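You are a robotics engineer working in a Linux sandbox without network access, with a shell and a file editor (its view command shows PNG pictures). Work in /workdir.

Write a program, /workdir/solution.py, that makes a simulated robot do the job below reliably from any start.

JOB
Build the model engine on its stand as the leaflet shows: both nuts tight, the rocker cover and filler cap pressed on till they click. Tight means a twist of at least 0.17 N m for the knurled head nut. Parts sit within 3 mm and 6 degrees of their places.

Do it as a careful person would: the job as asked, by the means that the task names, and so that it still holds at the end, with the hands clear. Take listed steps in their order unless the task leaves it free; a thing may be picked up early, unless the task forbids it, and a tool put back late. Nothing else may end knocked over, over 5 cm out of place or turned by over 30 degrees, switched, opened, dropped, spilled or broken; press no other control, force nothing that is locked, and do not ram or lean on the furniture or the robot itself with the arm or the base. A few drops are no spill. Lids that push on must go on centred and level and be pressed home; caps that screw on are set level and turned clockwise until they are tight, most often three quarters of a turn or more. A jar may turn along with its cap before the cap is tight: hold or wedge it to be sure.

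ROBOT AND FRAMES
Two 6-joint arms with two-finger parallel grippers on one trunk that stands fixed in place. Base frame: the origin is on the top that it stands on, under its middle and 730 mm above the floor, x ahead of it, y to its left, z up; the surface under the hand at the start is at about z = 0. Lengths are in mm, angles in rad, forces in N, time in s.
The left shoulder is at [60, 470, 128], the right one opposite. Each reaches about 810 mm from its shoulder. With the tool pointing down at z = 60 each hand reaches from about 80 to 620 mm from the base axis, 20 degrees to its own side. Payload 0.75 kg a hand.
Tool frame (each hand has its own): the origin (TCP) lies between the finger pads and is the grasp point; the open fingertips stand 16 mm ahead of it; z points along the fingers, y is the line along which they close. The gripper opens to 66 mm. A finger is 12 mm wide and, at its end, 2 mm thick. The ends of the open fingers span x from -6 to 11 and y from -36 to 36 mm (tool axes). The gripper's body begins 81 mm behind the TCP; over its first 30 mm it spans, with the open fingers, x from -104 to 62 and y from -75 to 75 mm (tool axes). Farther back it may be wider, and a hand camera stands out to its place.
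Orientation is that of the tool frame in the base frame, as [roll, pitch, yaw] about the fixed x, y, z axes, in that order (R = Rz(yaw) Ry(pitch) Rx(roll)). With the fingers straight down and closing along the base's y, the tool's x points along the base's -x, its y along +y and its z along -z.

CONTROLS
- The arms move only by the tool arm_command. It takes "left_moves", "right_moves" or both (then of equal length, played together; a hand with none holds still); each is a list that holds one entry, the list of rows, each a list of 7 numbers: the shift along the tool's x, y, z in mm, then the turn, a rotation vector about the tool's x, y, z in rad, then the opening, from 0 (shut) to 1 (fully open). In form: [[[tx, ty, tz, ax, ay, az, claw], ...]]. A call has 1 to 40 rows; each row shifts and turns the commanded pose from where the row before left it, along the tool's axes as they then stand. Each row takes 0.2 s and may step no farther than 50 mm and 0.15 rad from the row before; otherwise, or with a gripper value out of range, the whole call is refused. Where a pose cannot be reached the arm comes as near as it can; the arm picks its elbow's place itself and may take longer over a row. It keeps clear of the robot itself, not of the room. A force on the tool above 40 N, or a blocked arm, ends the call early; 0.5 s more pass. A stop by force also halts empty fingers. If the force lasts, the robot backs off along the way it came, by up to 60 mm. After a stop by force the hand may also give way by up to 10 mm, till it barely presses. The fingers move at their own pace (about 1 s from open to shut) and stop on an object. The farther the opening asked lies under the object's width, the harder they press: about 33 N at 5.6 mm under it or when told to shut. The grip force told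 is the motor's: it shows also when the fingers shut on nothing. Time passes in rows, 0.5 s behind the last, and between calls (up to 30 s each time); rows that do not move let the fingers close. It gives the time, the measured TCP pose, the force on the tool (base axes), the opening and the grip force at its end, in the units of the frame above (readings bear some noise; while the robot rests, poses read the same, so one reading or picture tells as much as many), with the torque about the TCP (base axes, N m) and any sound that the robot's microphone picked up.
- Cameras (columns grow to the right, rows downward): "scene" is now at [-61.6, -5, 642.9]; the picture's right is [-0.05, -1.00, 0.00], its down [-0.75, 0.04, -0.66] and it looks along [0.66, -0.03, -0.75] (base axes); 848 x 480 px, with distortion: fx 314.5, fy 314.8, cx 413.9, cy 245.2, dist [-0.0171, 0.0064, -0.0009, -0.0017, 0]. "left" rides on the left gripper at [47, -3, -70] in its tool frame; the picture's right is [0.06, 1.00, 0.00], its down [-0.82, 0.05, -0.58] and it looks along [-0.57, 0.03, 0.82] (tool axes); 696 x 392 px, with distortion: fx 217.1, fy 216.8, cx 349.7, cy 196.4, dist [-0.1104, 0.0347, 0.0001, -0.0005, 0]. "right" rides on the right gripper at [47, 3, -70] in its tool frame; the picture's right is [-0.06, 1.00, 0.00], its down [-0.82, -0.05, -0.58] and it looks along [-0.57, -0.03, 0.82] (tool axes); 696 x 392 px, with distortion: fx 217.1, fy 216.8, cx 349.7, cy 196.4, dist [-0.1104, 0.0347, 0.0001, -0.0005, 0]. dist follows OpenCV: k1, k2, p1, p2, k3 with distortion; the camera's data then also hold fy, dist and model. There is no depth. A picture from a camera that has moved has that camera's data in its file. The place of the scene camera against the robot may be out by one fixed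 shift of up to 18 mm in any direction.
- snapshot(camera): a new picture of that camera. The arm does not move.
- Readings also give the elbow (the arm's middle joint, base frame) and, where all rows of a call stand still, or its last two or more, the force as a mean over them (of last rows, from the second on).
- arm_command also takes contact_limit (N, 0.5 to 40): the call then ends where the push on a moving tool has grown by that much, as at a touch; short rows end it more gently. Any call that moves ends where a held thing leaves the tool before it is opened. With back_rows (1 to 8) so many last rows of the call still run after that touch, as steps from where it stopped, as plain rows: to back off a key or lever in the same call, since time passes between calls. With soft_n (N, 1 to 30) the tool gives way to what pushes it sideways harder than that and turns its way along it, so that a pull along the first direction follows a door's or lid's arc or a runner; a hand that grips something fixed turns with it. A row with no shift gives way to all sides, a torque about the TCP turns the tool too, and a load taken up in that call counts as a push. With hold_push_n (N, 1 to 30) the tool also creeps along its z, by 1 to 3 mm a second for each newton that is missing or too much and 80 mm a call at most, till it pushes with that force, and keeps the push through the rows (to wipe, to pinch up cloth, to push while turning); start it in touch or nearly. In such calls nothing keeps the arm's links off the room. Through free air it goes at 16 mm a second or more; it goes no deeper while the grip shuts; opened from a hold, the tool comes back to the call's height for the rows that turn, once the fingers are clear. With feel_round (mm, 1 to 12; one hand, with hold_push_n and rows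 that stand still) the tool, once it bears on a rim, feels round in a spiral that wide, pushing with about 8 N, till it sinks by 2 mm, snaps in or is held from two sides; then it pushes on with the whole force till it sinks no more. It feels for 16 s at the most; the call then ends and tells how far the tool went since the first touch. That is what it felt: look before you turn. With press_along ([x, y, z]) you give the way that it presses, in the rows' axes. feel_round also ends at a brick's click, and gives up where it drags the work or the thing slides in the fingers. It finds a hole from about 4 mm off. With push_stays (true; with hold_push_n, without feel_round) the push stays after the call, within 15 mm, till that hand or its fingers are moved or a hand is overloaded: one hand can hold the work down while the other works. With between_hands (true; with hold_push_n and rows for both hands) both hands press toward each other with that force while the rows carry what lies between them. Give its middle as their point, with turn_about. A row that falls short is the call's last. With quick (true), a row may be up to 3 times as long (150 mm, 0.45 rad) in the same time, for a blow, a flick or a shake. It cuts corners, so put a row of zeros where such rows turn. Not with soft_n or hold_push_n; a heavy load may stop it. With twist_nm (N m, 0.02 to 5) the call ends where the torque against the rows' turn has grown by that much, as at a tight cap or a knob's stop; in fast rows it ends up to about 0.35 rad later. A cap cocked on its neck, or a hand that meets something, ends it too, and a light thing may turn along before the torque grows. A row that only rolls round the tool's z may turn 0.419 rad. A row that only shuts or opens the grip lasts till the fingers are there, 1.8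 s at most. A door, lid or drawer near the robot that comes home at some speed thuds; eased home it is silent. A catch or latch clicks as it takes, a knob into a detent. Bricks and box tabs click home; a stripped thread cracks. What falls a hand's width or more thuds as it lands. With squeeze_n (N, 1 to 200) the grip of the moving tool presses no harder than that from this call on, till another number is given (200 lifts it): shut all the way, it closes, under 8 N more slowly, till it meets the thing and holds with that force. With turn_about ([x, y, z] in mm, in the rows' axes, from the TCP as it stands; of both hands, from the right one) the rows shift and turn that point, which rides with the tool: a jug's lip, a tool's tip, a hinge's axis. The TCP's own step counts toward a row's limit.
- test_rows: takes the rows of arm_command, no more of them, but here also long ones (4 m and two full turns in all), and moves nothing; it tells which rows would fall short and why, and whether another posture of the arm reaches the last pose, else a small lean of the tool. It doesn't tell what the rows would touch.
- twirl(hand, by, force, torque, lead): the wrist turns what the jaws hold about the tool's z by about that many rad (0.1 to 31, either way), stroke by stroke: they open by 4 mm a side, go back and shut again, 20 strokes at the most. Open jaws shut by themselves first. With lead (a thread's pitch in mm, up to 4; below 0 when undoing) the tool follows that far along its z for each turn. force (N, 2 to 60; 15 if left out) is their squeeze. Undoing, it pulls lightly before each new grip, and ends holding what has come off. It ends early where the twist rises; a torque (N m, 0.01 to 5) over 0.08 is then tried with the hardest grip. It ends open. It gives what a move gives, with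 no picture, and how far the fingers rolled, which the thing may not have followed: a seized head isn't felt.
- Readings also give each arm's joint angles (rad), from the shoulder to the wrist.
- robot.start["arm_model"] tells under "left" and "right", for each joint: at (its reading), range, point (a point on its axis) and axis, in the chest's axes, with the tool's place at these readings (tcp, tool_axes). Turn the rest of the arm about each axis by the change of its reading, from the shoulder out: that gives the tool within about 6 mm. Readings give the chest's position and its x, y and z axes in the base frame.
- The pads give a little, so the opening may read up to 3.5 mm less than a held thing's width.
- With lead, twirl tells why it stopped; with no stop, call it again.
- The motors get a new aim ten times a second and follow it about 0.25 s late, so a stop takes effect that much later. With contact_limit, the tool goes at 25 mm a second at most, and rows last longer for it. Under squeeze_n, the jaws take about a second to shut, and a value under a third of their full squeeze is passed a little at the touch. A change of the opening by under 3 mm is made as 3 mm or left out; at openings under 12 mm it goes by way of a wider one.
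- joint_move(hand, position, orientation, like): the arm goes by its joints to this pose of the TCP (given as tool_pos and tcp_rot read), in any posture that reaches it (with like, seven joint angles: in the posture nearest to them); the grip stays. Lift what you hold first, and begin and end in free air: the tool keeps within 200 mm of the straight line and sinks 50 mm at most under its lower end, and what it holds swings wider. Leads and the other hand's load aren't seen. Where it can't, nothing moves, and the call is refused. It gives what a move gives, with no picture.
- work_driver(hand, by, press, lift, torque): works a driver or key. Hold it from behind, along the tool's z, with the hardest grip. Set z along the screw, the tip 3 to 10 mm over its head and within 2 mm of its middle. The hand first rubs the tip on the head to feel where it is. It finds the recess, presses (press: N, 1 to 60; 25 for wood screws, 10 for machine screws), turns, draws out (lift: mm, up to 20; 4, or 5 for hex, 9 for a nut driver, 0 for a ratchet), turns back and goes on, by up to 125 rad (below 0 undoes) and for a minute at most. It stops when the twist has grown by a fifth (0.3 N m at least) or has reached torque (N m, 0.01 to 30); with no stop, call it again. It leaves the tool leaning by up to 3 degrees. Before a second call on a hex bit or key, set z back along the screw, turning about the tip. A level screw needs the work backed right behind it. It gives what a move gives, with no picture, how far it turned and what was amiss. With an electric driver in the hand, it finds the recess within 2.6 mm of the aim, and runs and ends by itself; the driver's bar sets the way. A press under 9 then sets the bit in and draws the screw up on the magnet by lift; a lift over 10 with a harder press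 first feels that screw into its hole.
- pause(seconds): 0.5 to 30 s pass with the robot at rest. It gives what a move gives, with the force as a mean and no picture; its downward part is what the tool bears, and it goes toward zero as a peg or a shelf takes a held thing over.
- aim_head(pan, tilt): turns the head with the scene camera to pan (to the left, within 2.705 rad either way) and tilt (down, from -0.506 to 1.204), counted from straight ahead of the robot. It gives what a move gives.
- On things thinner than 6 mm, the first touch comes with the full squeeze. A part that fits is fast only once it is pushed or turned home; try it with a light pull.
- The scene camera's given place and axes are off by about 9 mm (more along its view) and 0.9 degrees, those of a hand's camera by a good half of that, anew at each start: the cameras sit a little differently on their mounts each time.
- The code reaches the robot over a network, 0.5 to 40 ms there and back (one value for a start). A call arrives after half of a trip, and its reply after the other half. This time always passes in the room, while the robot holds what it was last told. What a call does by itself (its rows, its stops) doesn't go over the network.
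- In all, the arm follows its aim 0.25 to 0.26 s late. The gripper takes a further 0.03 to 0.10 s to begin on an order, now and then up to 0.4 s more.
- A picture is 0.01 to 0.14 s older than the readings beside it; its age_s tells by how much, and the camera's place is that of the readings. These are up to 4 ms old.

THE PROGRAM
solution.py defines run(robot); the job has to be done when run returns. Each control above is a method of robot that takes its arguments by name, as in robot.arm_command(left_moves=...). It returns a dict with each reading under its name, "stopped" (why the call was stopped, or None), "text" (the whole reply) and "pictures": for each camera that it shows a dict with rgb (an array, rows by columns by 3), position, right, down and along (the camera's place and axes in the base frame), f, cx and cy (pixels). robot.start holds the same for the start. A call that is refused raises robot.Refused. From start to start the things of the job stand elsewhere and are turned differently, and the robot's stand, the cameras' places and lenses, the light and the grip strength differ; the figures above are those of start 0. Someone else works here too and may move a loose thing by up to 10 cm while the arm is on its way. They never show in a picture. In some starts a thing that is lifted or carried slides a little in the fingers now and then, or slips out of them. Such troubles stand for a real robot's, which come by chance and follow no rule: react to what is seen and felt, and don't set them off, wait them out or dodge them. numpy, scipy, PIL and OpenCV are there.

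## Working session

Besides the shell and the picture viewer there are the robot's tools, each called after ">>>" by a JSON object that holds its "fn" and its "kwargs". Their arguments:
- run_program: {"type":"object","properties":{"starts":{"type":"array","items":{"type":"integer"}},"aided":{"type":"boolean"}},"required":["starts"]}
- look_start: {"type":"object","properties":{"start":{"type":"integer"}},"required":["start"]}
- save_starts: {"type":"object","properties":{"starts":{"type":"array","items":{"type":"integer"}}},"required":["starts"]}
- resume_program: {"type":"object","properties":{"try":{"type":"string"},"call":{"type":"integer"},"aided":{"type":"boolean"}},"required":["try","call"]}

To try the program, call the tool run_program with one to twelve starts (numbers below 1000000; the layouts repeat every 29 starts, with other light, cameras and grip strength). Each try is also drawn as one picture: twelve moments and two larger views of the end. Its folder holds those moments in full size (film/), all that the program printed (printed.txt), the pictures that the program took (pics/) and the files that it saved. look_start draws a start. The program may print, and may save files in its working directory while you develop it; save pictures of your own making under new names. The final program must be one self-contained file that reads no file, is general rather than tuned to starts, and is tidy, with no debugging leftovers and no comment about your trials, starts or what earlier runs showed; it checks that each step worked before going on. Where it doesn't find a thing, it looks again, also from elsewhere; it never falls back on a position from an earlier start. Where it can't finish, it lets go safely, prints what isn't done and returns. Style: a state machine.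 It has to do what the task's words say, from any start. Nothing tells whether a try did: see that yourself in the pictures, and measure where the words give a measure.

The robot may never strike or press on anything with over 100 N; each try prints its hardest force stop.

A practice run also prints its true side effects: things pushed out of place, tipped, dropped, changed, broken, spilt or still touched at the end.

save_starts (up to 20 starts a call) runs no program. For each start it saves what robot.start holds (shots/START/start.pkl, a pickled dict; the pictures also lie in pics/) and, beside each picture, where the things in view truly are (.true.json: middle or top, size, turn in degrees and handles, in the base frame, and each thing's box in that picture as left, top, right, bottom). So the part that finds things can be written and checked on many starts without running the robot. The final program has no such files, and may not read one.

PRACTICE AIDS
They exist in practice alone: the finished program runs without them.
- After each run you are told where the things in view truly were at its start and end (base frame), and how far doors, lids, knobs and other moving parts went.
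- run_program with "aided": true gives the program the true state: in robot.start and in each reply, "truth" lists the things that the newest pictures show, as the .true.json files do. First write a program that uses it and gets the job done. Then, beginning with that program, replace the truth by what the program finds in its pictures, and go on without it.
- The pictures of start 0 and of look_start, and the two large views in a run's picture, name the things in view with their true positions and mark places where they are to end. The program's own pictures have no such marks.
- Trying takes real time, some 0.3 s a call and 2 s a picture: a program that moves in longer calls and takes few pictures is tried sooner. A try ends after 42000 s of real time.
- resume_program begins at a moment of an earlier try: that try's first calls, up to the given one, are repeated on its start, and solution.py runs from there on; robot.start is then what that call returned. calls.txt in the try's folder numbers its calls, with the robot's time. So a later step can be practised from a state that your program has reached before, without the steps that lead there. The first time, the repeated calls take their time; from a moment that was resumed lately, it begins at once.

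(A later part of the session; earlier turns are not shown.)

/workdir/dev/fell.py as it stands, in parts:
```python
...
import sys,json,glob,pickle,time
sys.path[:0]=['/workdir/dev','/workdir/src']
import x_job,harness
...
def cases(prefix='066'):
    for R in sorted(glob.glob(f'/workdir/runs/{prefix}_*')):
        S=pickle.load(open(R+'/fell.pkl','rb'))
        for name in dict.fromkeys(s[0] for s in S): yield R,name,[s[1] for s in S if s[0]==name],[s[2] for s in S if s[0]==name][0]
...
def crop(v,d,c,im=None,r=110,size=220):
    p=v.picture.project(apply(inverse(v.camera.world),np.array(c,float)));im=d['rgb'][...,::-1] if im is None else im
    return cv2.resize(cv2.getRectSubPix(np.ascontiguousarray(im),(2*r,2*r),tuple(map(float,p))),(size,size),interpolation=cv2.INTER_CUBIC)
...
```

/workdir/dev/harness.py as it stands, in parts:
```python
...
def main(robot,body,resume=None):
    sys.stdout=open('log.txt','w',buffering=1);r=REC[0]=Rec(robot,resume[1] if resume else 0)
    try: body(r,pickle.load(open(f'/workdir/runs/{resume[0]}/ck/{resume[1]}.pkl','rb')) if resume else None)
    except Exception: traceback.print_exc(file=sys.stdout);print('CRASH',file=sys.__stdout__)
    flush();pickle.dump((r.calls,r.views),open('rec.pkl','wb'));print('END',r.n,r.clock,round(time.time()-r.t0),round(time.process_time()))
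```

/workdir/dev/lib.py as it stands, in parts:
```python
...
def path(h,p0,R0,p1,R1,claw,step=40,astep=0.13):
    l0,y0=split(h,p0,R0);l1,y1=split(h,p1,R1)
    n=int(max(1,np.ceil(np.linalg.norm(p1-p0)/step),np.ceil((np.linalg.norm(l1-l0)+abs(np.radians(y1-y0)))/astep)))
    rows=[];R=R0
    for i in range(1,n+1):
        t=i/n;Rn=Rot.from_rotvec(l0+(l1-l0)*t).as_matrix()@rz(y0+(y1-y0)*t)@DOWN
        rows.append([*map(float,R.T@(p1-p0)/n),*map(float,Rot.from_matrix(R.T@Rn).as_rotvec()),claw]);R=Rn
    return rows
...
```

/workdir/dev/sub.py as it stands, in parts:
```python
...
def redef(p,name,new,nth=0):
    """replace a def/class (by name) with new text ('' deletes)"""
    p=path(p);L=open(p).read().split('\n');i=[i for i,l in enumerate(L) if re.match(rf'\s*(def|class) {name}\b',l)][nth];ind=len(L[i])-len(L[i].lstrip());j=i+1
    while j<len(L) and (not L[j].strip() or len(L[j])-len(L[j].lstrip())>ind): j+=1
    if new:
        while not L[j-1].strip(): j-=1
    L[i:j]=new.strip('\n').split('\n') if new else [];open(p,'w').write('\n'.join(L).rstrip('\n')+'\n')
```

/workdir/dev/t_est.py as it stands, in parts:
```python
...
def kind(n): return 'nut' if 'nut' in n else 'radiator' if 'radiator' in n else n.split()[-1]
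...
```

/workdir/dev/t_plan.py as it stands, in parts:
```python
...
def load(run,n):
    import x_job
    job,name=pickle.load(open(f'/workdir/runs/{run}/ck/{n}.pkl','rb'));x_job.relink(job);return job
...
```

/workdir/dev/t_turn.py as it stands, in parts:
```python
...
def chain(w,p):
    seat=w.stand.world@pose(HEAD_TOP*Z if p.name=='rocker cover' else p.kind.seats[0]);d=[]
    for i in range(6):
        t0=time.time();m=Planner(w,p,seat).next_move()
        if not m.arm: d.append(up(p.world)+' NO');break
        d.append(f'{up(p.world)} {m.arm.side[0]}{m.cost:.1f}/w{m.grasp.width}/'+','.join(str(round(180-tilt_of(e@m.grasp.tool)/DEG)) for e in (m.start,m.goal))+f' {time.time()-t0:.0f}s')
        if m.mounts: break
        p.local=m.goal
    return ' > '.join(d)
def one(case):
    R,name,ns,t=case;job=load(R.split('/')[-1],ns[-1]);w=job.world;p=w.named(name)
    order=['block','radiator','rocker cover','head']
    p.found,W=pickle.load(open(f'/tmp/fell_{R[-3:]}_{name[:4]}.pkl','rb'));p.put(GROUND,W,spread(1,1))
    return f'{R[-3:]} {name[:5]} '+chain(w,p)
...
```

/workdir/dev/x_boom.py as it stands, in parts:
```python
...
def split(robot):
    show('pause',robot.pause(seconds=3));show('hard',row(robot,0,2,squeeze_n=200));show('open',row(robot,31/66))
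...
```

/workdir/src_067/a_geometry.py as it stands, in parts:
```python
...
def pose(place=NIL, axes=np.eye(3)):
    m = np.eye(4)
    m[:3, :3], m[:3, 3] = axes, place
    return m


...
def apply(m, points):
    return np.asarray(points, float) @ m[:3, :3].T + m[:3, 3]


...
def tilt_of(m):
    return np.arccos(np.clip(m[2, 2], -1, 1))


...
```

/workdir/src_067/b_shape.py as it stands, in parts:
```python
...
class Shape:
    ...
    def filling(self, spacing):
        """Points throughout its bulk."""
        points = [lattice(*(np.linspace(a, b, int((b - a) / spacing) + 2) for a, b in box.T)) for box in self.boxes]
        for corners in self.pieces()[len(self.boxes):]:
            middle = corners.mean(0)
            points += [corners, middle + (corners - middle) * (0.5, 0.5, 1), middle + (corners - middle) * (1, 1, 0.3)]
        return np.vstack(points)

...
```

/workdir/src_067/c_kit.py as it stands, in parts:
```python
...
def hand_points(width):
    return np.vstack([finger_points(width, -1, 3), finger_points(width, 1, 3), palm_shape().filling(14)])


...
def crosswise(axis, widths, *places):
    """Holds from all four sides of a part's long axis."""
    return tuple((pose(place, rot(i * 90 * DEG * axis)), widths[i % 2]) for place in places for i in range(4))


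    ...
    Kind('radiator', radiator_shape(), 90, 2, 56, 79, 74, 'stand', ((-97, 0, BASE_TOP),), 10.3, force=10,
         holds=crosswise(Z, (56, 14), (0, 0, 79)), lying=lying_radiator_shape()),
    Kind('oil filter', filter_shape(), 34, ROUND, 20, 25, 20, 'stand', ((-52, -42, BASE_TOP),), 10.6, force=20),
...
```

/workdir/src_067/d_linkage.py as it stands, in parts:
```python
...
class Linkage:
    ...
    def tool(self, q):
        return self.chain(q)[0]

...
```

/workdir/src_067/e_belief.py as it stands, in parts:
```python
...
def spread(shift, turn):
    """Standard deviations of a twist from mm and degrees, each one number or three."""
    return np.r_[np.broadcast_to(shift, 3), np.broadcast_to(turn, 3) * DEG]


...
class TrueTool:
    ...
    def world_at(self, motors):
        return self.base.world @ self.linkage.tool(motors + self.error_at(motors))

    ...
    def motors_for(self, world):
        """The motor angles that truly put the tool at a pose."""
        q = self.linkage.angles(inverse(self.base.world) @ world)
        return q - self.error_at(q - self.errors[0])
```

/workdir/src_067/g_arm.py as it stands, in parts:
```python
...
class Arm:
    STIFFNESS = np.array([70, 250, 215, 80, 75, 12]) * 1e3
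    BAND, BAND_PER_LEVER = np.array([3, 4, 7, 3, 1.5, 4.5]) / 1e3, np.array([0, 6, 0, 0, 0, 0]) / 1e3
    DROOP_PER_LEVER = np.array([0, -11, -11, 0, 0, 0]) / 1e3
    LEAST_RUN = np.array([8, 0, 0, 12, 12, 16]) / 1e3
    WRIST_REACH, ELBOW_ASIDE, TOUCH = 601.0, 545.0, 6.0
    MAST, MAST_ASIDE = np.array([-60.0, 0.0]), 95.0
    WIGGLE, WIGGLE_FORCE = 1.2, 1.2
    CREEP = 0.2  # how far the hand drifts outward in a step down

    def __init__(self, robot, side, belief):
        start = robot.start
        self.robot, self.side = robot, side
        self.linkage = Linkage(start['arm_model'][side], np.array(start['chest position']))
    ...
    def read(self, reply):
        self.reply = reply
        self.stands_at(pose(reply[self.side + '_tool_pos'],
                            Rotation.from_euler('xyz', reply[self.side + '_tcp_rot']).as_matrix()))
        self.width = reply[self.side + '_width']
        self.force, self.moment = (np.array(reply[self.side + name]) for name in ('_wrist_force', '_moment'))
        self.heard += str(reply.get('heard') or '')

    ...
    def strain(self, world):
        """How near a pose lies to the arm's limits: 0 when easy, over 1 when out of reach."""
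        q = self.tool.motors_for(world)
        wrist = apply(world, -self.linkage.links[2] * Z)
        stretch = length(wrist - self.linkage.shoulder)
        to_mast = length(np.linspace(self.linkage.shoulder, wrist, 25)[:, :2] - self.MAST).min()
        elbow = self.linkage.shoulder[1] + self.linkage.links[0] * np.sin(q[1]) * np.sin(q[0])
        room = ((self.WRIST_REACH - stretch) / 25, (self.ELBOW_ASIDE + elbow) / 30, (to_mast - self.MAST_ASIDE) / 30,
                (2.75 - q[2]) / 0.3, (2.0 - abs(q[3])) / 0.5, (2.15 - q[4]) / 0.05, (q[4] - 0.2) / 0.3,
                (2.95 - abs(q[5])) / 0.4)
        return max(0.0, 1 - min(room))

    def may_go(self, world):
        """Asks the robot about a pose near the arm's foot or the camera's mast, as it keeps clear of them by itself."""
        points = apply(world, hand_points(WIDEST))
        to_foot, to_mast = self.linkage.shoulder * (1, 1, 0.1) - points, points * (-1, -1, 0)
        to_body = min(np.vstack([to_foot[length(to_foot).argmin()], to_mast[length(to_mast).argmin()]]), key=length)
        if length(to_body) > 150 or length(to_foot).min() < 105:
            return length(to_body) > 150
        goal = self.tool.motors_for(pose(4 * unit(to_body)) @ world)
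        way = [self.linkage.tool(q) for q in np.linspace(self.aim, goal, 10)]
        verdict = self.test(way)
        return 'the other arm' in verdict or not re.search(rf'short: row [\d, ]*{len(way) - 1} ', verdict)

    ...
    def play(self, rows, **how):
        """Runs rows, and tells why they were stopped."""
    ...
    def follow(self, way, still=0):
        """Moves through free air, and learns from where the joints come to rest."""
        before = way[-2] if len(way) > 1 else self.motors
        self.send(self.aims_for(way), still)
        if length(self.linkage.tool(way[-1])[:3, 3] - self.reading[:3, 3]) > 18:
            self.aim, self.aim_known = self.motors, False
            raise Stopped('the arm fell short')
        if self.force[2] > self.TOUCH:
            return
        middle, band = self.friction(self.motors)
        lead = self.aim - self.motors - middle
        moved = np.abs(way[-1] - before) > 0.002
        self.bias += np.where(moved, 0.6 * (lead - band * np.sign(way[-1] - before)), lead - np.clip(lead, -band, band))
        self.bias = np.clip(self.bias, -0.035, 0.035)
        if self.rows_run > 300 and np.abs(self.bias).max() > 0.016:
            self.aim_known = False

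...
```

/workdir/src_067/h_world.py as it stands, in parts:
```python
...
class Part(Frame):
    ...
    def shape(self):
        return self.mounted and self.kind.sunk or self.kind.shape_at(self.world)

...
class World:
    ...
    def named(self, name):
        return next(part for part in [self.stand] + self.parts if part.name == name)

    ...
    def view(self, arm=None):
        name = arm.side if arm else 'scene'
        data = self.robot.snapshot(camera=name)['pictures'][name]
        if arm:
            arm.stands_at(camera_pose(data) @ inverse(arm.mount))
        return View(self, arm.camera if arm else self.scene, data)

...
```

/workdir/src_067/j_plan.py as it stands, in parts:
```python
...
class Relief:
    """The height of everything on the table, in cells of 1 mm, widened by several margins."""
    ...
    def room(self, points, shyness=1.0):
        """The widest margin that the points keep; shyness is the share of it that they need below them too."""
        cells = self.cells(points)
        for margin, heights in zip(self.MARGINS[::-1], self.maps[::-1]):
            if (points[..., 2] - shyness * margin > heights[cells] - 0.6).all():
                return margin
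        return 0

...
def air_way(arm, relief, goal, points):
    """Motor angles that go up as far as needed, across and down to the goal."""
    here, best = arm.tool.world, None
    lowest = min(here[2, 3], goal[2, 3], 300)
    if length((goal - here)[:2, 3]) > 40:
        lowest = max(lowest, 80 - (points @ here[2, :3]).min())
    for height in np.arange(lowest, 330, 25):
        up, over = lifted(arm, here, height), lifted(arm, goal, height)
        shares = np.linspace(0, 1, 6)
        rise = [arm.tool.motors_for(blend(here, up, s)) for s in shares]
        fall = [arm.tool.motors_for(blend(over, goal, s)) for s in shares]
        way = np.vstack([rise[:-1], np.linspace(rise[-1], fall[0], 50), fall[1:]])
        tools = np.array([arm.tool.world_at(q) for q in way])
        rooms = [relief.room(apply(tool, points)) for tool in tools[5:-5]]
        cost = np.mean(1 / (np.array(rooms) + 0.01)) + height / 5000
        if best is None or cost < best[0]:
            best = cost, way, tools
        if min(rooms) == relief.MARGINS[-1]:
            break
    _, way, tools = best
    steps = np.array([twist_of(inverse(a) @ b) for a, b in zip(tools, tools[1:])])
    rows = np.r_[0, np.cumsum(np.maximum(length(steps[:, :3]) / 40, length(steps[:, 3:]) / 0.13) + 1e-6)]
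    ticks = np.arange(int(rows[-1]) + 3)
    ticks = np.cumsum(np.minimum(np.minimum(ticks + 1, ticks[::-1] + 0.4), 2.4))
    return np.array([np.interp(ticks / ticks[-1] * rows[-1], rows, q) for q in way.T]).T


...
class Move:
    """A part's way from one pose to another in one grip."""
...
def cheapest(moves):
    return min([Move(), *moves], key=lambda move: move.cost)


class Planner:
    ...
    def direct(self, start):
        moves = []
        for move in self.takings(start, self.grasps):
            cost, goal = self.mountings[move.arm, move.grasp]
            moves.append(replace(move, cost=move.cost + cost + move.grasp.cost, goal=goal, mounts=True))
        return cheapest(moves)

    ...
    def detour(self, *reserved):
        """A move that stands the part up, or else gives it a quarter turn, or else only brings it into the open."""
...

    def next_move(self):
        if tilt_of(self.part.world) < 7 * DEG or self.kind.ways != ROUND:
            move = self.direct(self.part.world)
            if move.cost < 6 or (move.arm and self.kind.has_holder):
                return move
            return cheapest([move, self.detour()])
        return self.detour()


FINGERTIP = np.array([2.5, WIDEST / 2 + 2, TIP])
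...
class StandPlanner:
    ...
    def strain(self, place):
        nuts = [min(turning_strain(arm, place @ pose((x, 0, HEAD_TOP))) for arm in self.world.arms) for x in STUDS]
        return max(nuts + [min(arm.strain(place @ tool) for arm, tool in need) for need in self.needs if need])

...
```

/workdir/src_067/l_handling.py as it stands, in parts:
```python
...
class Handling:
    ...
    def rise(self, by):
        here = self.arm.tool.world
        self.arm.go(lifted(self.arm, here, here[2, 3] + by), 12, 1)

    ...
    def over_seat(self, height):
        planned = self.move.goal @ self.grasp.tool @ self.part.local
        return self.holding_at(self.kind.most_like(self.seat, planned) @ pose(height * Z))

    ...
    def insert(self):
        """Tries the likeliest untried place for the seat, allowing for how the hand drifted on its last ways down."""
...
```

```bash
cd /workdir && ls runs/067_start461; f=$(ls runs/067_start461/*.txt runs/067_start461/*.log 2>/dev/null); echo $f; awk '/DROPPED/{n++} n>=3' runs/067_start461/log.txt | cut -c1-230 | head -90
```

```text
calls.txt
ck
film
film.png
log.txt
pics
printed.txt
rec.pkl
solution.py
runs/067_start461/calls.txt runs/067_start461/log.txt runs/067_start461/printed.txt
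DROPPED 0.51 me [ 402.  -140.2  170.9] z158.8 y-88.9 T39.8 | true [441.0, -103.0, 38.0] [4.0, 73.0] y-95.0 T17
Setback: injected drop
== [588] t=434 real=543 RECOVER head me [ 401.2 -141.5  195.1] z182.9 y-89.1 T39.7 | true [441.0, -103.0, 38.0] [4.0, 73.0] y-95.0 T17
== [591] t=442 real=547 SEARCH head me [ 401.7 -141.6  195.3] z183.2 y-88.9 T39.8 | true [441.0, -103.0, 38.0] [4.0, 73.0] y-95.0 T17
  [593] look s board:294,0.76,0.2 stand:316,0.76,0.7 diator:150,0.61,0.2 block:241,0.92,1.1 gasket:224,0.87,0.4  cover:120,0.91,0.1
  inspect [ 497.6 -114.4   14. ]
  [595] look r board:51,0.98,0.5 stand:114,0.49,0.6! block:174,0.87,0.8
   sight [('head', 58, 0.41), ('head', 64, 0.4), ('head', 123, 0.4), ('head', 141, 0.37)]
  [597] look r board:57,0.93,0.8 stand:68,0.43,0.6! block:48,0.90,1.2
   sight [('head', 17, 0.64), ('head', 62, 0.27), ('head', 134, 0.21), ('head', 135, 0.17)]
  ADOPT head 0.64 True me [ 433.4 -103.4   33.2] z21.3 y-94.4 T16.8 | true [441.0, -103.0, 38.0] [4.0, 73.0] y-95.0 T17
== [597] t=459 real=577 CHOOSE head me [ 433.4 -103.4   33.2] z21.3 y-94.4 T16.8 | true [441.0, -103.0, 38.0] [4.0, 73.0] y-95.0 T17
== [597] t=459 real=577 PICK head me [ 433.4 -103.4   33.2] z21.3 y-94.4 T16.8 | true [441.0, -103.0, 38.0] [4.0, 73.0] y-95.0 T17
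   move head right cost 5.3 mounts True lean [19, 10] goal [355.6 -47.1  96.3] T0
  [599] look r head:273,0.77,0.6 stand:45,0.87,0.8 block:131,0.91,1.9
  [601] look r head:258,0.78,0.5 stand:34,0.86,0.7 block:85,0.86,1.2
  [603] look r head:270,0.73,0.3 stand:31,0.81,0.7 block:29,0.93,1.6
      take [-1.2 -0.5 -1.9] [-4.5 -3.5  2. ]
  [606] look r head:242,0.35,2.2! stand:29,0.88,0.3
  [608] look r head:249,0.45,6.1! stand:33,0.93,1.0 block:81,0.83,0.9
== [608] t=480 real=603 INSERT head me [ 434.  -104.1   66.3] z54.4 y-94.1 T16.9 | true [442.0, -104.0, 77.0] [56.0, 98.0] y-93.0 T2
  [609] look s stand:316,0.78,0.5 diator:150,0.61,0.1 block:195,0.91,0.7 gasket:224,0.85,0.3  cover:120,0.91,0.1
  [611] look r head:251,0.35,3.5! stand:145,0.77,0.2 block:17,0.79,1.0
  [613] look r head:249,0.68,8.1 stand:170,0.78,0.2 block:32,0.86,1.4
  [615] look r head:249,0.64,1.8 stand:130,0.78,0.1 block:60,0.91,1.0
  [620] look r head:249,0.64,0.9 stand:150,0.76,0.2 block:23,0.75,0.2
  [621] look s head:128,0.69,0.7 stand:297,0.75,0.5 diator:150,0.61,0.1 block:108,0.69,0.5 gasket:224,0.87,0.4  cover:120,0.90,0.1
  [623] look r head:249,0.66,0.5 stand:151,0.76,0.1 block:22,0.82,0.2
   align [0. 0. 0.] [-0.  -0.8  0. ] 0.1 4.6
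  [625] look r head:249,0.65,0.4 stand:150,0.75,0.2 block:27,0.75,0.1
   align [0. 0. 0.] [-0.4 -0.1 -0. ] 0.2 4.6
      sink 5.0 F0 -> 34.1 [-0.7 -0.4 -0. ] [6.2 7.8 0.4] 0.1
      sink 5.0 F0 -> 32.6 [ 0.8 -0.6  0. ] [3.1 4.  0.6] 0.4
      sink 5.0 F2.5 -> 21.7 [ 0.1 -1.1  0. ] [-4.3 -5.4 -0.8] 0.7
  [629] look r head:249,0.64,0.3 stand:147,0.77,0.1 block:26,0.72,0.4
   thread -1.2 0.5 [ 0.2 -0.9  0. ]
  [631] look r head:249,0.65,0.6 stand:146,0.78,0.2 block:25,0.72,0.2
   thread -4.8 0.9 [ 0.2 -0.5  0. ]
  [633] look r head:235,0.61,0.4 stand:145,0.76,0.0 block:25,0.61,0.4
   thread -10.9 1.9 [ 0.7 -0.6  0. ]
      sink 12.0 F0 -> 10.8 [ 1.2 -0.1  0. ] [5.2 6.2 5.8] 0.8
      sink 6.0 F2.5 -> 10.7 [1.3 0.2 0. ] [-6.5 -9.2  4.8] 0.5
      sink 6.0 F5.0 -> 10.6 [1.4 0.3 0. ] [-3.2 -2.6 11.4] 0.5
      sink 5.0 F0 -> 11.0 [1.3 0.3 0. ] [0.7 2.2 1.8] 0.1
      sink 5.0 F2.5 -> 10.7 [1.3 0.4 0. ] [5.2 7.6 6. ] 0.4
      sink 5.0 F5.0 -> 10.4 [1.2 0.4 0. ] [-0.5  0.1 11.7] 0.4
      sink 5.0 F10.0 -> 10.3 [1.4 0.3 0. ] [ 0.8 -1.4 19.2] 0.3
      sink 5.0 F15.0 -> 10.0 [1.4 0.4 0. ] [ 0.7 -0.4 23.9] 0.5
  [642] look r head:233,0.59,0.7 stand:148,0.76,0.2
   end 10.1 [ 1.3 -0.   0. ] 0.6
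  [643] look r head:232,0.58,0.3 stand:147,0.77,0.1
   rim -23.4 [ 1.3 -0.   0. ] -> -23.4 [ 1.3 -0.   0. ] -0.1
  [646] look s head:130,0.70,0.4 stand:297,0.74,1.1 diator:150,0.61,0.2 block:113,0.64,1.5 gasket:224,0.87,0.3  cover:120,0.90,0.1
  [647] look r head:249,0.65,0.3 stand:152,0.77,0.1 block:18,0.82,1.8
  [649] look r head:249,0.63,0.3 stand:150,0.77,0.1 block:25,0.81,1.0
   align [0.5 0.  0. ] [ 0.3  0.3 -0. ] 0.0 5.3
      sink 5.0 F0 -> 33.9 [ 0.5  0.7 -0. ] [7.1 9.4 2.4] 0.1
      sink 5.0 F0 -> 31.7 [0.7 0.1 0. ] [5.7 7.1 1.1] 0.1
      sink 4.7 F0 -> 26.9 [0.6 0.3 0. ] [ 7.7 10.7  0.6] 0.0
  [653] look r head:249,0.63,0.1 stand:147,0.77,0.1 block:26,0.72,0.9
   thread 3.8 0.3 [0.6 0.3 0. ]
  [655] look r head:250,0.61,0.6 stand:146,0.77,0.0 block:26,0.67,0.9
   thread -1.9 0.1 [ 0.2 -0.4  0. ]
  [657] look r head:249,0.60,0.3 stand:145,0.78,0.2 block:25,0.67,0.7
   thread -7.6 0.3 [ 0.1 -0.7  0. ]
      sink 12.0 F0 -> 10.2 [ 0.4 -0.6  0. ] [5.1 6.1 5.5] 0.8
      sink 12.0 F0 -> 9.5 [ 0.6 -0.3  0. ] [4.1 4.7 7.4] 0.8
      sink 6.0 F2.5 -> 9.6 [ 0.9 -0.3  0. ] [-7.8 -9.5  5.9] 0.4
      sink 6.0 F5.0 -> 9.4 [ 0.9 -0.1  0. ] [ 1.9  0.6 15.7] 0.4
      sink 5.0 F0 -> 9.7 [0.7 0.1 0. ] [3.8 4.3 2.6] 0.5
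      sink 5.0 F2.5 -> 9.3 [0.9 0.1 0. ] [-2.5 -4.3  9.9] 0.4
      sink 5.0 F5.0 -> 9.0 [ 1.1 -0.2  0. ] [ 1.   0.9 14.9] 0.6
      sink 5.0 F10.0 -> 9.2 [ 1.2 -0.2  0. ] [ -7.6 -10.4  13. ] 0.3
      sink 5.0 F15.0 -> 8.8 [ 1.2 -0.3  0. ] [-4.3 -5.7 18. ] 0.8
  [667] look r head:231,0.58,0.4 stand:144,0.76,0.2
   end 8.8 [ 1.1 -0.3  0. ] 1.7
  [668] look r head:231,0.59,0.4 stand:144,0.77,0.2
   rim -24.7 [ 1.  -0.3  0. ] -> -24.7 [ 1.  -0.3  0. ] -0.1
  [671] look s head:130,0.68,1.1 stand:293,0.74,0.9 diator:150,0.61,0.2 block:106,0.67,1.9 gasket:224,0.86,0.3  cover:120,0.91,0.2
  [672] look r head:249,0.65,0.7 stand:149,0.79,0.2 block:23,0.84,3.3
  [674] look r head:249,0.65,0.2 stand:150,0.77,0.2 block:23,0.80,2.3
   align [ 0.5 -0.8  0. ] [ 0.3 -0.4  0. ] -0.1 5.6
      sink 5.0 F0 -> 34.4 [ 0.1 -0.8  0. ] [7.7 9.8 1.3] 0.2
      sink 5.0 F0 -> 29.5 [-0.5 -1.   0. ] [7.1 9.5 1.7] 0.0
      sink 3.0 F0 -> 27.5 [-0.7 -1.4  0. ] [8.  9.9 1.3] 0.3
  [678] look r head:249,0.64,0.2 stand:147,0.75,0.2 block:21,0.72,2.1
   thread 4.4 0.4 [-0.2 -1.3  0. ]
  [680] look r head:249,0.65,0.3 stand:147,0.75,0.1 block:24,0.71,1.8
   thread -1.5 0.3 [-0.2 -1.   0. ]
  [682] look r head:249,0.64,1.4 stand:145,0.76,0.3 block:25,0.63,1.5
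```

```bash
cd /workdir && cat > /tmp/e.py <<'EOF'
import sys;sys.path.insert(0,'/workdir/dev');from sub import *
redef('j_plan','next_move','''
    def next_move(self):
        """A part that leans on something may shift as it is taken, so it is rather stood up in the open first."""
        upright = tilt_of(self.part.world) < 7 * DEG
        move = self.direct(self.part.world) if upright or self.kind.ways != ROUND else Move()
        if move.arm and (self.kind.has_holder or (upright and move.cost < 6)):
            return move
        return cheapest([replace(move, cost=move.cost + 10 * (not upright)), self.detour()])
''')
sub('c_kit',"holds=crosswise(Z, (56, 14), (0, 0, 79))","holds=crosswise(Z, (56, 14), (0, 0, 79), (0, 0, 7))")
sub('g_arm',"""        before = way[-2] if len(way) > 1 else self.motors
""","""        way = self.within_range(way)
        before = way[-2] if len(way) > 1 else self.motors
""")
sub('g_arm',"""    def may_go(self, world):""","""    def within_range(self, way):
        \"\"\"A hand that leans inward has to straighten as it rises.\"\"\"
        return np.minimum(way, np.where(np.arange(6) == 4, self.WRIST_BEND + 0.01, np.inf))

    def may_go(self, world):""")
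sub('g_arm',"WRIST_REACH, ELBOW_ASIDE, TOUCH = 601.0, 545.0, 6.0","WRIST_REACH, WRIST_BEND, ELBOW_ASIDE, TOUCH = 601.0, 2.15, 545.0, 6.0")
sub('g_arm',"""(2.15 - q[4]) / 0.05, (q[4] - 0.2) / 0.3,""","""(self.WRIST_BEND - q[4]) / 0.05, (q[4] - 0.2) / 0.3,""")
sub('j_plan',"way = np.vstack([rise[:-1], np.linspace(rise[-1], fall[0], 50), fall[1:]])","way = arm.within_range(np.vstack([rise[:-1], np.linspace(rise[-1], fall[0], 50), fall[1:]]))")
EOF
python3 /tmp/e.py; awk 'length>120' src/*.py | grep -v DEBUG; ls /tmp/fell_* | wc -l; time python3 dev/t_turn.py radi head
```

```text
41
448 radia +y12 l4.6/w14/49,52 2s > +z0 l0.6/w56/0,1 0s
448 head +z19 r2.6/w52/19,0 1s > +z0 r0.7/w52/0,1 0s
449 radia +z23 l1.4/w56/23,0 0s
451 radia -x2 l5.0/w56/49,40 0s
451 head +z0 r2.0/w52/20,20 0s
453 radia +x14 l7.7/w56/7,8 3s > -x0 l3.5/w56/50,40 0s
453 head +z21 r3.0/w52/21,15 1s > +z0 r0.6/w52/0,0 0s
454 radia +x1 l7.3/w56/7,8 2s > -x0 l3.5/w56/50,40 0s
454 head +z0 r3.5/w52/30,30 0s
460 radia +x18 l7.6/w56/11,7 3s > -x0 l3.5/w56/50,40 0s
460 head +z38 r5.5/w52/45,15 1s > +z0 r1.2/w52/10,10 0s
461 radia +z1 l0.6/w56/1,0 0s
461 head +z32 r5.0/w52/39,15 1s > +z0 r1.3/w52/10,10 0s
463 radia +x1 r5.7/w56/51,40 0s
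463 head +z8 r1.2/w52/1,8 1s > +z0 r0.4/w52/0,0 0s
464 radia -y37 l6.6/w14/50,52 2s > +z0 r0.6/w56/0,0 0s
464 head +z14 r1.8/w52/10,15 1s > +z0 r0.5/w52/0,0 0s
465 radia +x3 NO
465 head -z11 r10.3/w52/43,45 1s > +x0 r4.5/w52/45,45 1s > +z0 r1.3/w52/10,10 0s
468 radia -x5 l7.4/w56/10,15 3s > -x0 l5.7/w56/50,40 0s
468 head +z0 r2.3/w52/0,0 1s > +z0 r1.5/w52/10,10 0s
real	0m14.403s
user	0m26.951s
sys	0m0.194s
```

```bash
cd /workdir && cat dev/t_plan.py | head -40; cat dev/fell.py; grep -n "==" runs/067_start461/log.txt | head -20 | cut -c1-200; ls runs/067_start461/ck | sort -n | head -30 | tr '\n' ' '
```

```text
from col import *
from m_job import *
import json
def may_go(s,T):
    W=apply(T,hand_points(66))-s.linkage.shoulder*Y;W[:,1]=abs(W[:,1])
    return min(length(np.maximum(W-(114,40,43),0)).min()-59.6,np.hypot(np.maximum(length(W[:,:2]-(38,0))-52,0),np.maximum(W[:,2]-128,0)).min()-12)>4
Arm.may_go=may_go
def load(run,n):
    import x_job
    job,name=pickle.load(open(f'/workdir/runs/{run}/ck/{n}.pkl','rb'));x_job.relink(job);return job
def true_world(s):
    st=pickle.load(open(f'shots/{s}/start.pkl','rb'));T={}
    class F: start=st
    for c in('scene','left','right'):
        try: T.update({(t['name'],tuple(t['centre'])):t for t in json.load(open(f'shots/{s}/pics/000_{c}.true.json'))['things']})
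        except FileNotFoundError: pass
    w=World(F)
    for a in w.arms: a.stands_at(PARKED[a.side])
    g=tpose([t for t in T.values() if tname(t['name'])=='gasket'][0]);w.board.local=pose(g[:3,3]*(1,1,0),g[:3,:3])@spin(90*DEG)@pose((-30,-212,0));w.leaflet.put(w.board,pose((178,0,0)),spread(1,1))
    for t in T.values():
        k=tname(t['name'])
        if not k: continue
        p=next(p for p in [w.stand]+w.parts if p.name==k and not p.found);P=tpose(t)
        if t['tilt']>(.5 if k=='stand' else 3):
            out,_=w.edge_near(np.array(t['centre']));A=rot(t['tilt']*DEG*cross(Z,out))@rot(t['yaw']*DEG*Z);P=pose(t['centre'],A)@pose(-p.kind.height/2*Z)
        p.put(GROUND,P,spread(1,1));p.found=True
    return w
if __name__=='__main__':
  for r in sys.argv[1:]:
    w=true_world(r);o=[]
    for i in range(4):
        t0=time.time();m=StandPlanner(w).next_move(.8+.1*sum("stand" in x for x in o))
        if not m.arm: break
        o.append(f'MOVE {m.part.name} {time.time()-t0:.0f}s {m.arm.side} {m.cost:.1f} {(m.goal-m.start)[:2,3]} {twist_of(inverse(m.start)@m.goal)[5]/DEG:.0f}');m.part.local=m.goal
    for k in KINDS:
        for seat in k.seats:
            ps=sorted([p for p in w.parts if p.kind is k and p.found and not p.mounted],key=lambda part: (round(tilt_of(part.world)), part.middle[0]))
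            p=(ps or [p for p in w.parts if p.kind is k and not p.mounted])[0];S=w.named(k.host).world@pose(seat);d=[]
            for i in range(4*bool(ps)):
                T0=tilt_of(p.world)/DEG;m=Planner(w,p,S).next_move()
# dataset of dropped parts (run 056)
import sys,json,glob,pickle,time
sys.path[:0]=['/workdir/dev','/workdir/src']
import x_job,harness
from m_job import *
def pics(R):
    L=[l.split() for l in open(R+'/calls.txt')];snaps=[int(l[0]) for l in L if l[-1]=='snapshot']
    F=sorted((f for f in glob.glob(R+'/pics/[0-9]*.png') if '/000_' not in f),key=lambda f:int(f.split('/')[-1].split('_')[0]));return dict(zip(snaps[::-1],F[::-1]))
def cases(prefix='066'):
    for R in sorted(glob.glob(f'/workdir/runs/{prefix}_*')):
        S=pickle.load(open(R+'/fell.pkl','rb'))
        for name in dict.fromkeys(s[0] for s in S): yield R,name,[s[1] for s in S if s[0]==name],[s[2] for s in S if s[0]==name][0]
def data(R,n):
    f=pics(R)[n];d=json.load(open(f[:-3]+'json'));d['rgb']=cv2.imread(f)[...,::-1].copy();return d,f.split('_')[-1][:-4]
def view(R,n):
    job,_=pickle.load(open(f'{R}/ck/{n}.pkl','rb'));x_job.relink(job);w=job.world;d,cam=data(R,n)
    return View(w,w.scene if cam=='scene' else [a for a in w.arms if a.side==cam][0].camera,d),d
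def crop(v,d,c,im=None,r=110,size=220):
    p=v.picture.project(apply(inverse(v.camera.world),np.array(c,float)));im=d['rgb'][...,::-1] if im is None else im
    return cv2.resize(cv2.getRectSubPix(np.ascontiguousarray(im),(2*r,2*r),tuple(map(float,p))),(size,size),interpolation=cv2.INTER_CUBIC)
if __name__=='__main__':
    T=[]
    for R,name,ns,t in cases():
        if t['tilt']>8 and name in sys.argv[1:]:
            for n in ns[1:3]:
                v,d=view(R,n);im=crop(v,d,t['centre']);cv2.putText(im,f"{R[-3:]} {n} T{t['tilt']}",(2,12),0,.45,(0,255,255));T.append(im)
    T+=[T[0]*0]*(-len(T)%6);cv2.imwrite('/tmp/a.png',np.vstack([np.hstack(T[i:i+6]) for i in range(0,len(T),6)]))
1:== [0] t=0 real=0 SURVEY radiator 
8:== [4] t=5 real=13 CALIBRATE radiator 
19:== [27] t=56 real=57 SEARCH radiator 
89:== [79] t=169 real=164 CHOOSE radiator 
90:== [79] t=169 real=165 PICK radiator me [444.6 284.5  54.2] z9.2 y90.7 T0.2 | true [452.0, 283.0, 54.0] [9.0, 99.0] y-90.0 T0
98:== [90] t=178 real=179 INSERT radiator me [445.2 284.   90.2] z45.2 y90.4 T0.3 | true [452.0, 282.0, 90.0] [45.0, 135.0] y-90.0 T0
101:== [95] t=186 real=187 RECOVER radiator me [402.8 122.5 152.4] z107.4 y89.6 T0.1 | true [508.0, 192.0, 15.0] [7.0, 23.0] y0.0 T91
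102:== [98] t=194 real=192 SEARCH radiator me [402.7 121.7 151.7] z106.7 y89.6 T0.2 | true [508.0, 192.0, 15.0] [7.0, 23.0] y0.0 T91
110:== [104] t=210 real=216 CHOOSE radiator me [501.7 193.3  16.9] z19.2 y50.3 T92.9 | true [508.0, 192.0, 15.0] [7.0, 23.0] y0.0 T91
112:== [268] t=210 real=237 RECOVER radiator 
113:== [268] t=210 real=237 SEARCH radiator 
121:== [274] t=238 real=260 CHOOSE radiator 
123:== [402] t=238 real=277 RECOVER radiator 
124:== [402] t=238 real=277 SEARCH radiator 
134:== [410] t=274 real=312 CHOOSE radiator 
136:== [490] t=274 real=325 RECOVER radiator 
139:== [490] t=274 real=325 CHOOSE block 
140:== [490] t=274 real=325 PICK block me [456.1  96.7  30.1] z9.1 y86.5 T0.1 | true [463.0, 96.0, 30.0] [9.0, 51.0] y86.0 T0
148:== [501] t=297 real=341 INSERT block me [455.8  97.5  62.5] z41.5 y86.5 T0.5 | true [463.0, 97.0, 63.0] [41.0, 84.0] y86.0 T0
151:== [509] t=317 real=364 RECOVER block me [419.   57.9 192.3] z184.9 y111.9 T69.5 | true [484.0, 45.0, 30.0] [9.0, 51.0] y90.0 T0
4.pkl 27.pkl 79.pkl 90.pkl 95.pkl 98.pkl 104.pkl 268.pkl 274.pkl 402.pkl 410.pkl 490.pkl 501.pkl 509.pkl 512.pkl 519.pkl 531.pkl 567.pkl 569.pkl 581.pkl 588.pkl 591.pkl 597.pkl 608.pkl 817.pkl 819.pkl 827.pkl 833.pkl 846.pkl 875.pkl 
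```

```bash
cd /workdir && cat > /tmp/t1.py <<'EOF'
import sys;sys.path[:0]=['/workdir/dev','/workdir/src']
from t_turn import *
for ck in (104,274,410):
    job=load('067_start461',ck);w=job.world;p=w.named('radiator');print(p.found,p.middle,chain(w,p))
c=[c for c in cases() if c[1][:4]=='radi' and c[0][-3:]=='465'][0]
R,name,ns,t=c;job=load(R.split('/')[-1],ns[-1]);w=job.world;p=w.named(name)
p.found,W=pickle.load(open(f'/tmp/fell_{R[-3:]}_{name[:4]}.pkl','rb'));p.put(GROUND,W,spread(1,1));print(t,W, w.stand.world)
T=[]
for n in ns[:3]:
    v,d=view(R,n) if 0 else __import__('fell').view(R,n);T.append(__import__('fell').crop(v,d,t['centre'],size=400))
cv2.imwrite('/tmp/a.png',np.hstack(T))
EOF
python3 /tmp/t1.py
```

```text
True [501.7 193.3  16.9] +x4 NO
True [501.8 192.8  17.4] -x3 NO
True [499.9 193.3  16. ] -x2 NO
{'name': 'model radiator core', 'centre': [499.0, 12.0, 16.0], 'size': [14.0, 56.0, 90.0], 'yaw': -95.0, 'tilt': 90, 'foot_top_z': [9.0, 23.0]} [[  0.   -1.    0.  498.8]
 [ -0.   -0.   -1.   59.8]
 [  1.    0.   -0.   16.1]
 [  0.    0.    0.    1. ]] [[  0.    1.   -0.  360.9]
 [ -1.    0.   -0.  -45.3]
 [ -0.    0.    1.    8.7]
 [  0.    0.    0.    1. ]]
```

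View /tmp/a.png

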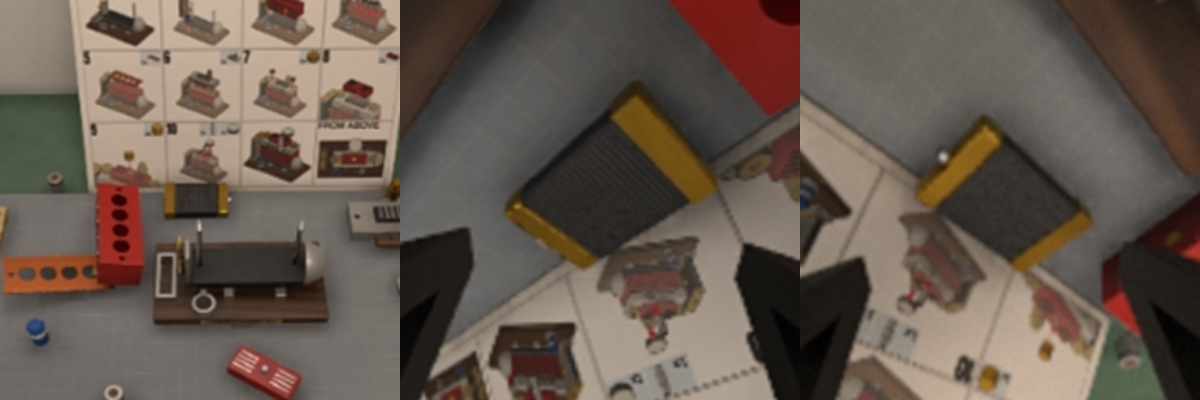

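```bash
cd /workdir && cat dev/x_fall.py | head -50; python3 - <<'EOF'
import sys;sys.path[:0]=['/workdir/dev','/workdir/src']
from fell import *
for R,name,ns,t in cases():
    if name!='radiator' and t['tilt']>30: print(R[-3:],name,t['tilt'])
EOF
cat solution.py
```

```text
# landing experiment: drop large parts during the carry, then photograph them (aided)
from x_job import *
import x_job
def drop(h,rng,twisted):
    arm=h.arm;w=h.world;u=rng.uniform(0.35,0.6 if twisted else 0.9)
    pts=np.vstack([hand_points(round(arm.width)),apply(h.part.local,h.kind.shape.filling(10))])
    way=air_way(arm,Relief(w,h.part),h.over_seat(h.kind.depth+30),pts);way=way[:int(len(way)*u)+1]
    if twisted:
        at=arm.tool.world_at(way[-1]);at[2,3]=max(at[2,3],150)
        for i in range(200):
            goal=at@pose(NIL,rot(np.r_[rng.uniform(-75,75),rng.uniform(-30,30),0]*DEG))
            if arm.strain(goal)<.5 and tilt_of(goal@h.part.local)>(55-i/5)*DEG and Relief(w,h.part).room(apply(goal,pts))>=7: fly(w,arm,goal);break
        rows=[[0.]*7]
    else: rows=arm.rows_to(arm.aims_for(way))
    arm.opening=min(h.kind.width+12,66);rows[-1][6]=arm.claw;arm.play(rows+[[0.]*6+[arm.claw]])
    if twisted: arm.go(lifted(arm,arm.tool.world@pose(-35*Z)))
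    arm.read(w.robot.pause(seconds=1.5));return u
def true_of(name):
    return next((t for t in REC[0].truth if tname(t['name'])==name),None)
def body(robot,obj):
    s=int(os.getcwd().split('start')[-1]);rng=np.random.default_rng(s)
    job=Job(robot);w=job.world;K={k.name:k for k in KINDS};step=lambda n:(K[n],K[n].seats[0])
    STOP[0]=lambda job,name:name=='choose';job.run(job.survey)
    STOP[0]=None;shots=[]
    for n in ['block','radiator','rocker cover','head']:
        try:
            job.steps=[step(n)];p=w.named(n);host=w.named(p.kind.host)
            seat=w.stand.world@pose(HEAD_TOP*Z if n=='rocker cover' else p.kind.seats[0])
            move=Planner(w,p,seat).next_move()
            if not move.mounts: print('SKIP',n);continue
            h=Handling(w,move,p.kind.seats[0])
            if n=='rocker cover': h.host=w.stand;h.spot=pose(HEAD_TOP*Z)
            if not h.reach(): print('SKIP2',n);continue
            h.take();tw=n!='radiator' and rng.uniform()<.8;u=drop(h,rng,tw);at=p.middle.copy();p.hand_to(GROUND);p.found=False;w.view(h.arm);t=true_of(n);h.rise(30);park(w);w.view(None);t=true_of(n) or t
            if not t: visit(w,at*(1,1,0)+20*Z,lowest=170);t=true_of(n)
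            if not t: print('FELL',n,round(u,2),'unseen',file=sys.__stdout__);continue
            c=np.array(t['centre']);print('FELL',n,tw,round(u,2),apply(inverse(w.stand.world),c).round(),t['foot_top_z'],'T',t['tilt'],h.arm.heard)
            eyes=[]
            for i in range(4):
                v=visit(w,c,(w.board,None),lowest=130-i%2*25,unlike=eyes) if i else w.look(None,(w.board,None))
                if v:
                    if i: eyes.append(v.camera.world[:3,3])
                    checkpoint((job,'search'));shots.append((n,REC[0].n,t))
            park(w)
        except (Setback,Stopped) as e: print('ERR',n,e);break
    pickle.dump(shots,open('fell.pkl','wb'))
448 block 60
448 rocker cover 153
454 rocker cover 165
460 rocker cover 153
460 head 38
461 block 90
461 rocker cover 153
461 head 32
462 block 109
465 rocker cover 90
465 head 170
468 block 90
468 rocker cover 180
import sys; sys.path[:0]=['/workdir/dev']
import harness,x_turn
def run(robot): harness.main(robot,x_turn.body)
```

```bash
cd /workdir && cat > dev/x_flip.py <<'EOF'
# like x_turn, but the parts are let go while turned over far
from x_turn import *
import x_turn
def drop(h,rng,twisted):
    arm=h.arm;w=h.world;u=rng.uniform(0.2,0.55)
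    pts=np.vstack([hand_points(round(arm.width)),apply(h.part.local,h.kind.shape.filling(10))]);R=Relief(w,h.part)
    way=air_way(arm,R,h.over_seat(h.kind.depth+30),pts);at=arm.tool.world_at(way[int(len(way)*u)]);at[2,3]=150
    fly(w,arm,at);want=rng.uniform(80,135) if h.kind.name!='head' else 135
    for i in range(30000):
        goal=pose(at[:3,3]+rng.normal(size=3)*(25,25,10),Rotation.random(random_state=rng).as_matrix())
        if abs(goal[2,1])<.5 and tilt_of(goal@h.part.local)>(want-i/400)*DEG and arm.strain(goal)<.5 and R.room(apply(goal,pts))>=14 and apply(goal,pts)[:,2].min()>60:
            way=np.linspace(arm.motors,arm.tool.motors_for(goal),40)
            if min(R.room(apply(arm.tool.world_at(q),pts)) for q in way)>=7: arm.follow(list(way),1);break
    print('LET GO at',tilt_of(h.part.world)/DEG)
    arm.opening=min(h.kind.width+12,66);arm.play([[0.]*6+[arm.claw]]*3);arm.read(w.robot.pause(seconds=1.5))
    arm.follow(list(way[::-1]),1);return u
x_turn.drop=drop;x_turn.WHAT[:]=['block','head','rocker cover']
EOF
cat > solution.py <<'EOF'
import sys; sys.path[:0]=['/workdir/dev']
import harness,x_flip
def run(robot): harness.main(robot,x_flip.body)
EOF
```

```text
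(no output)
```

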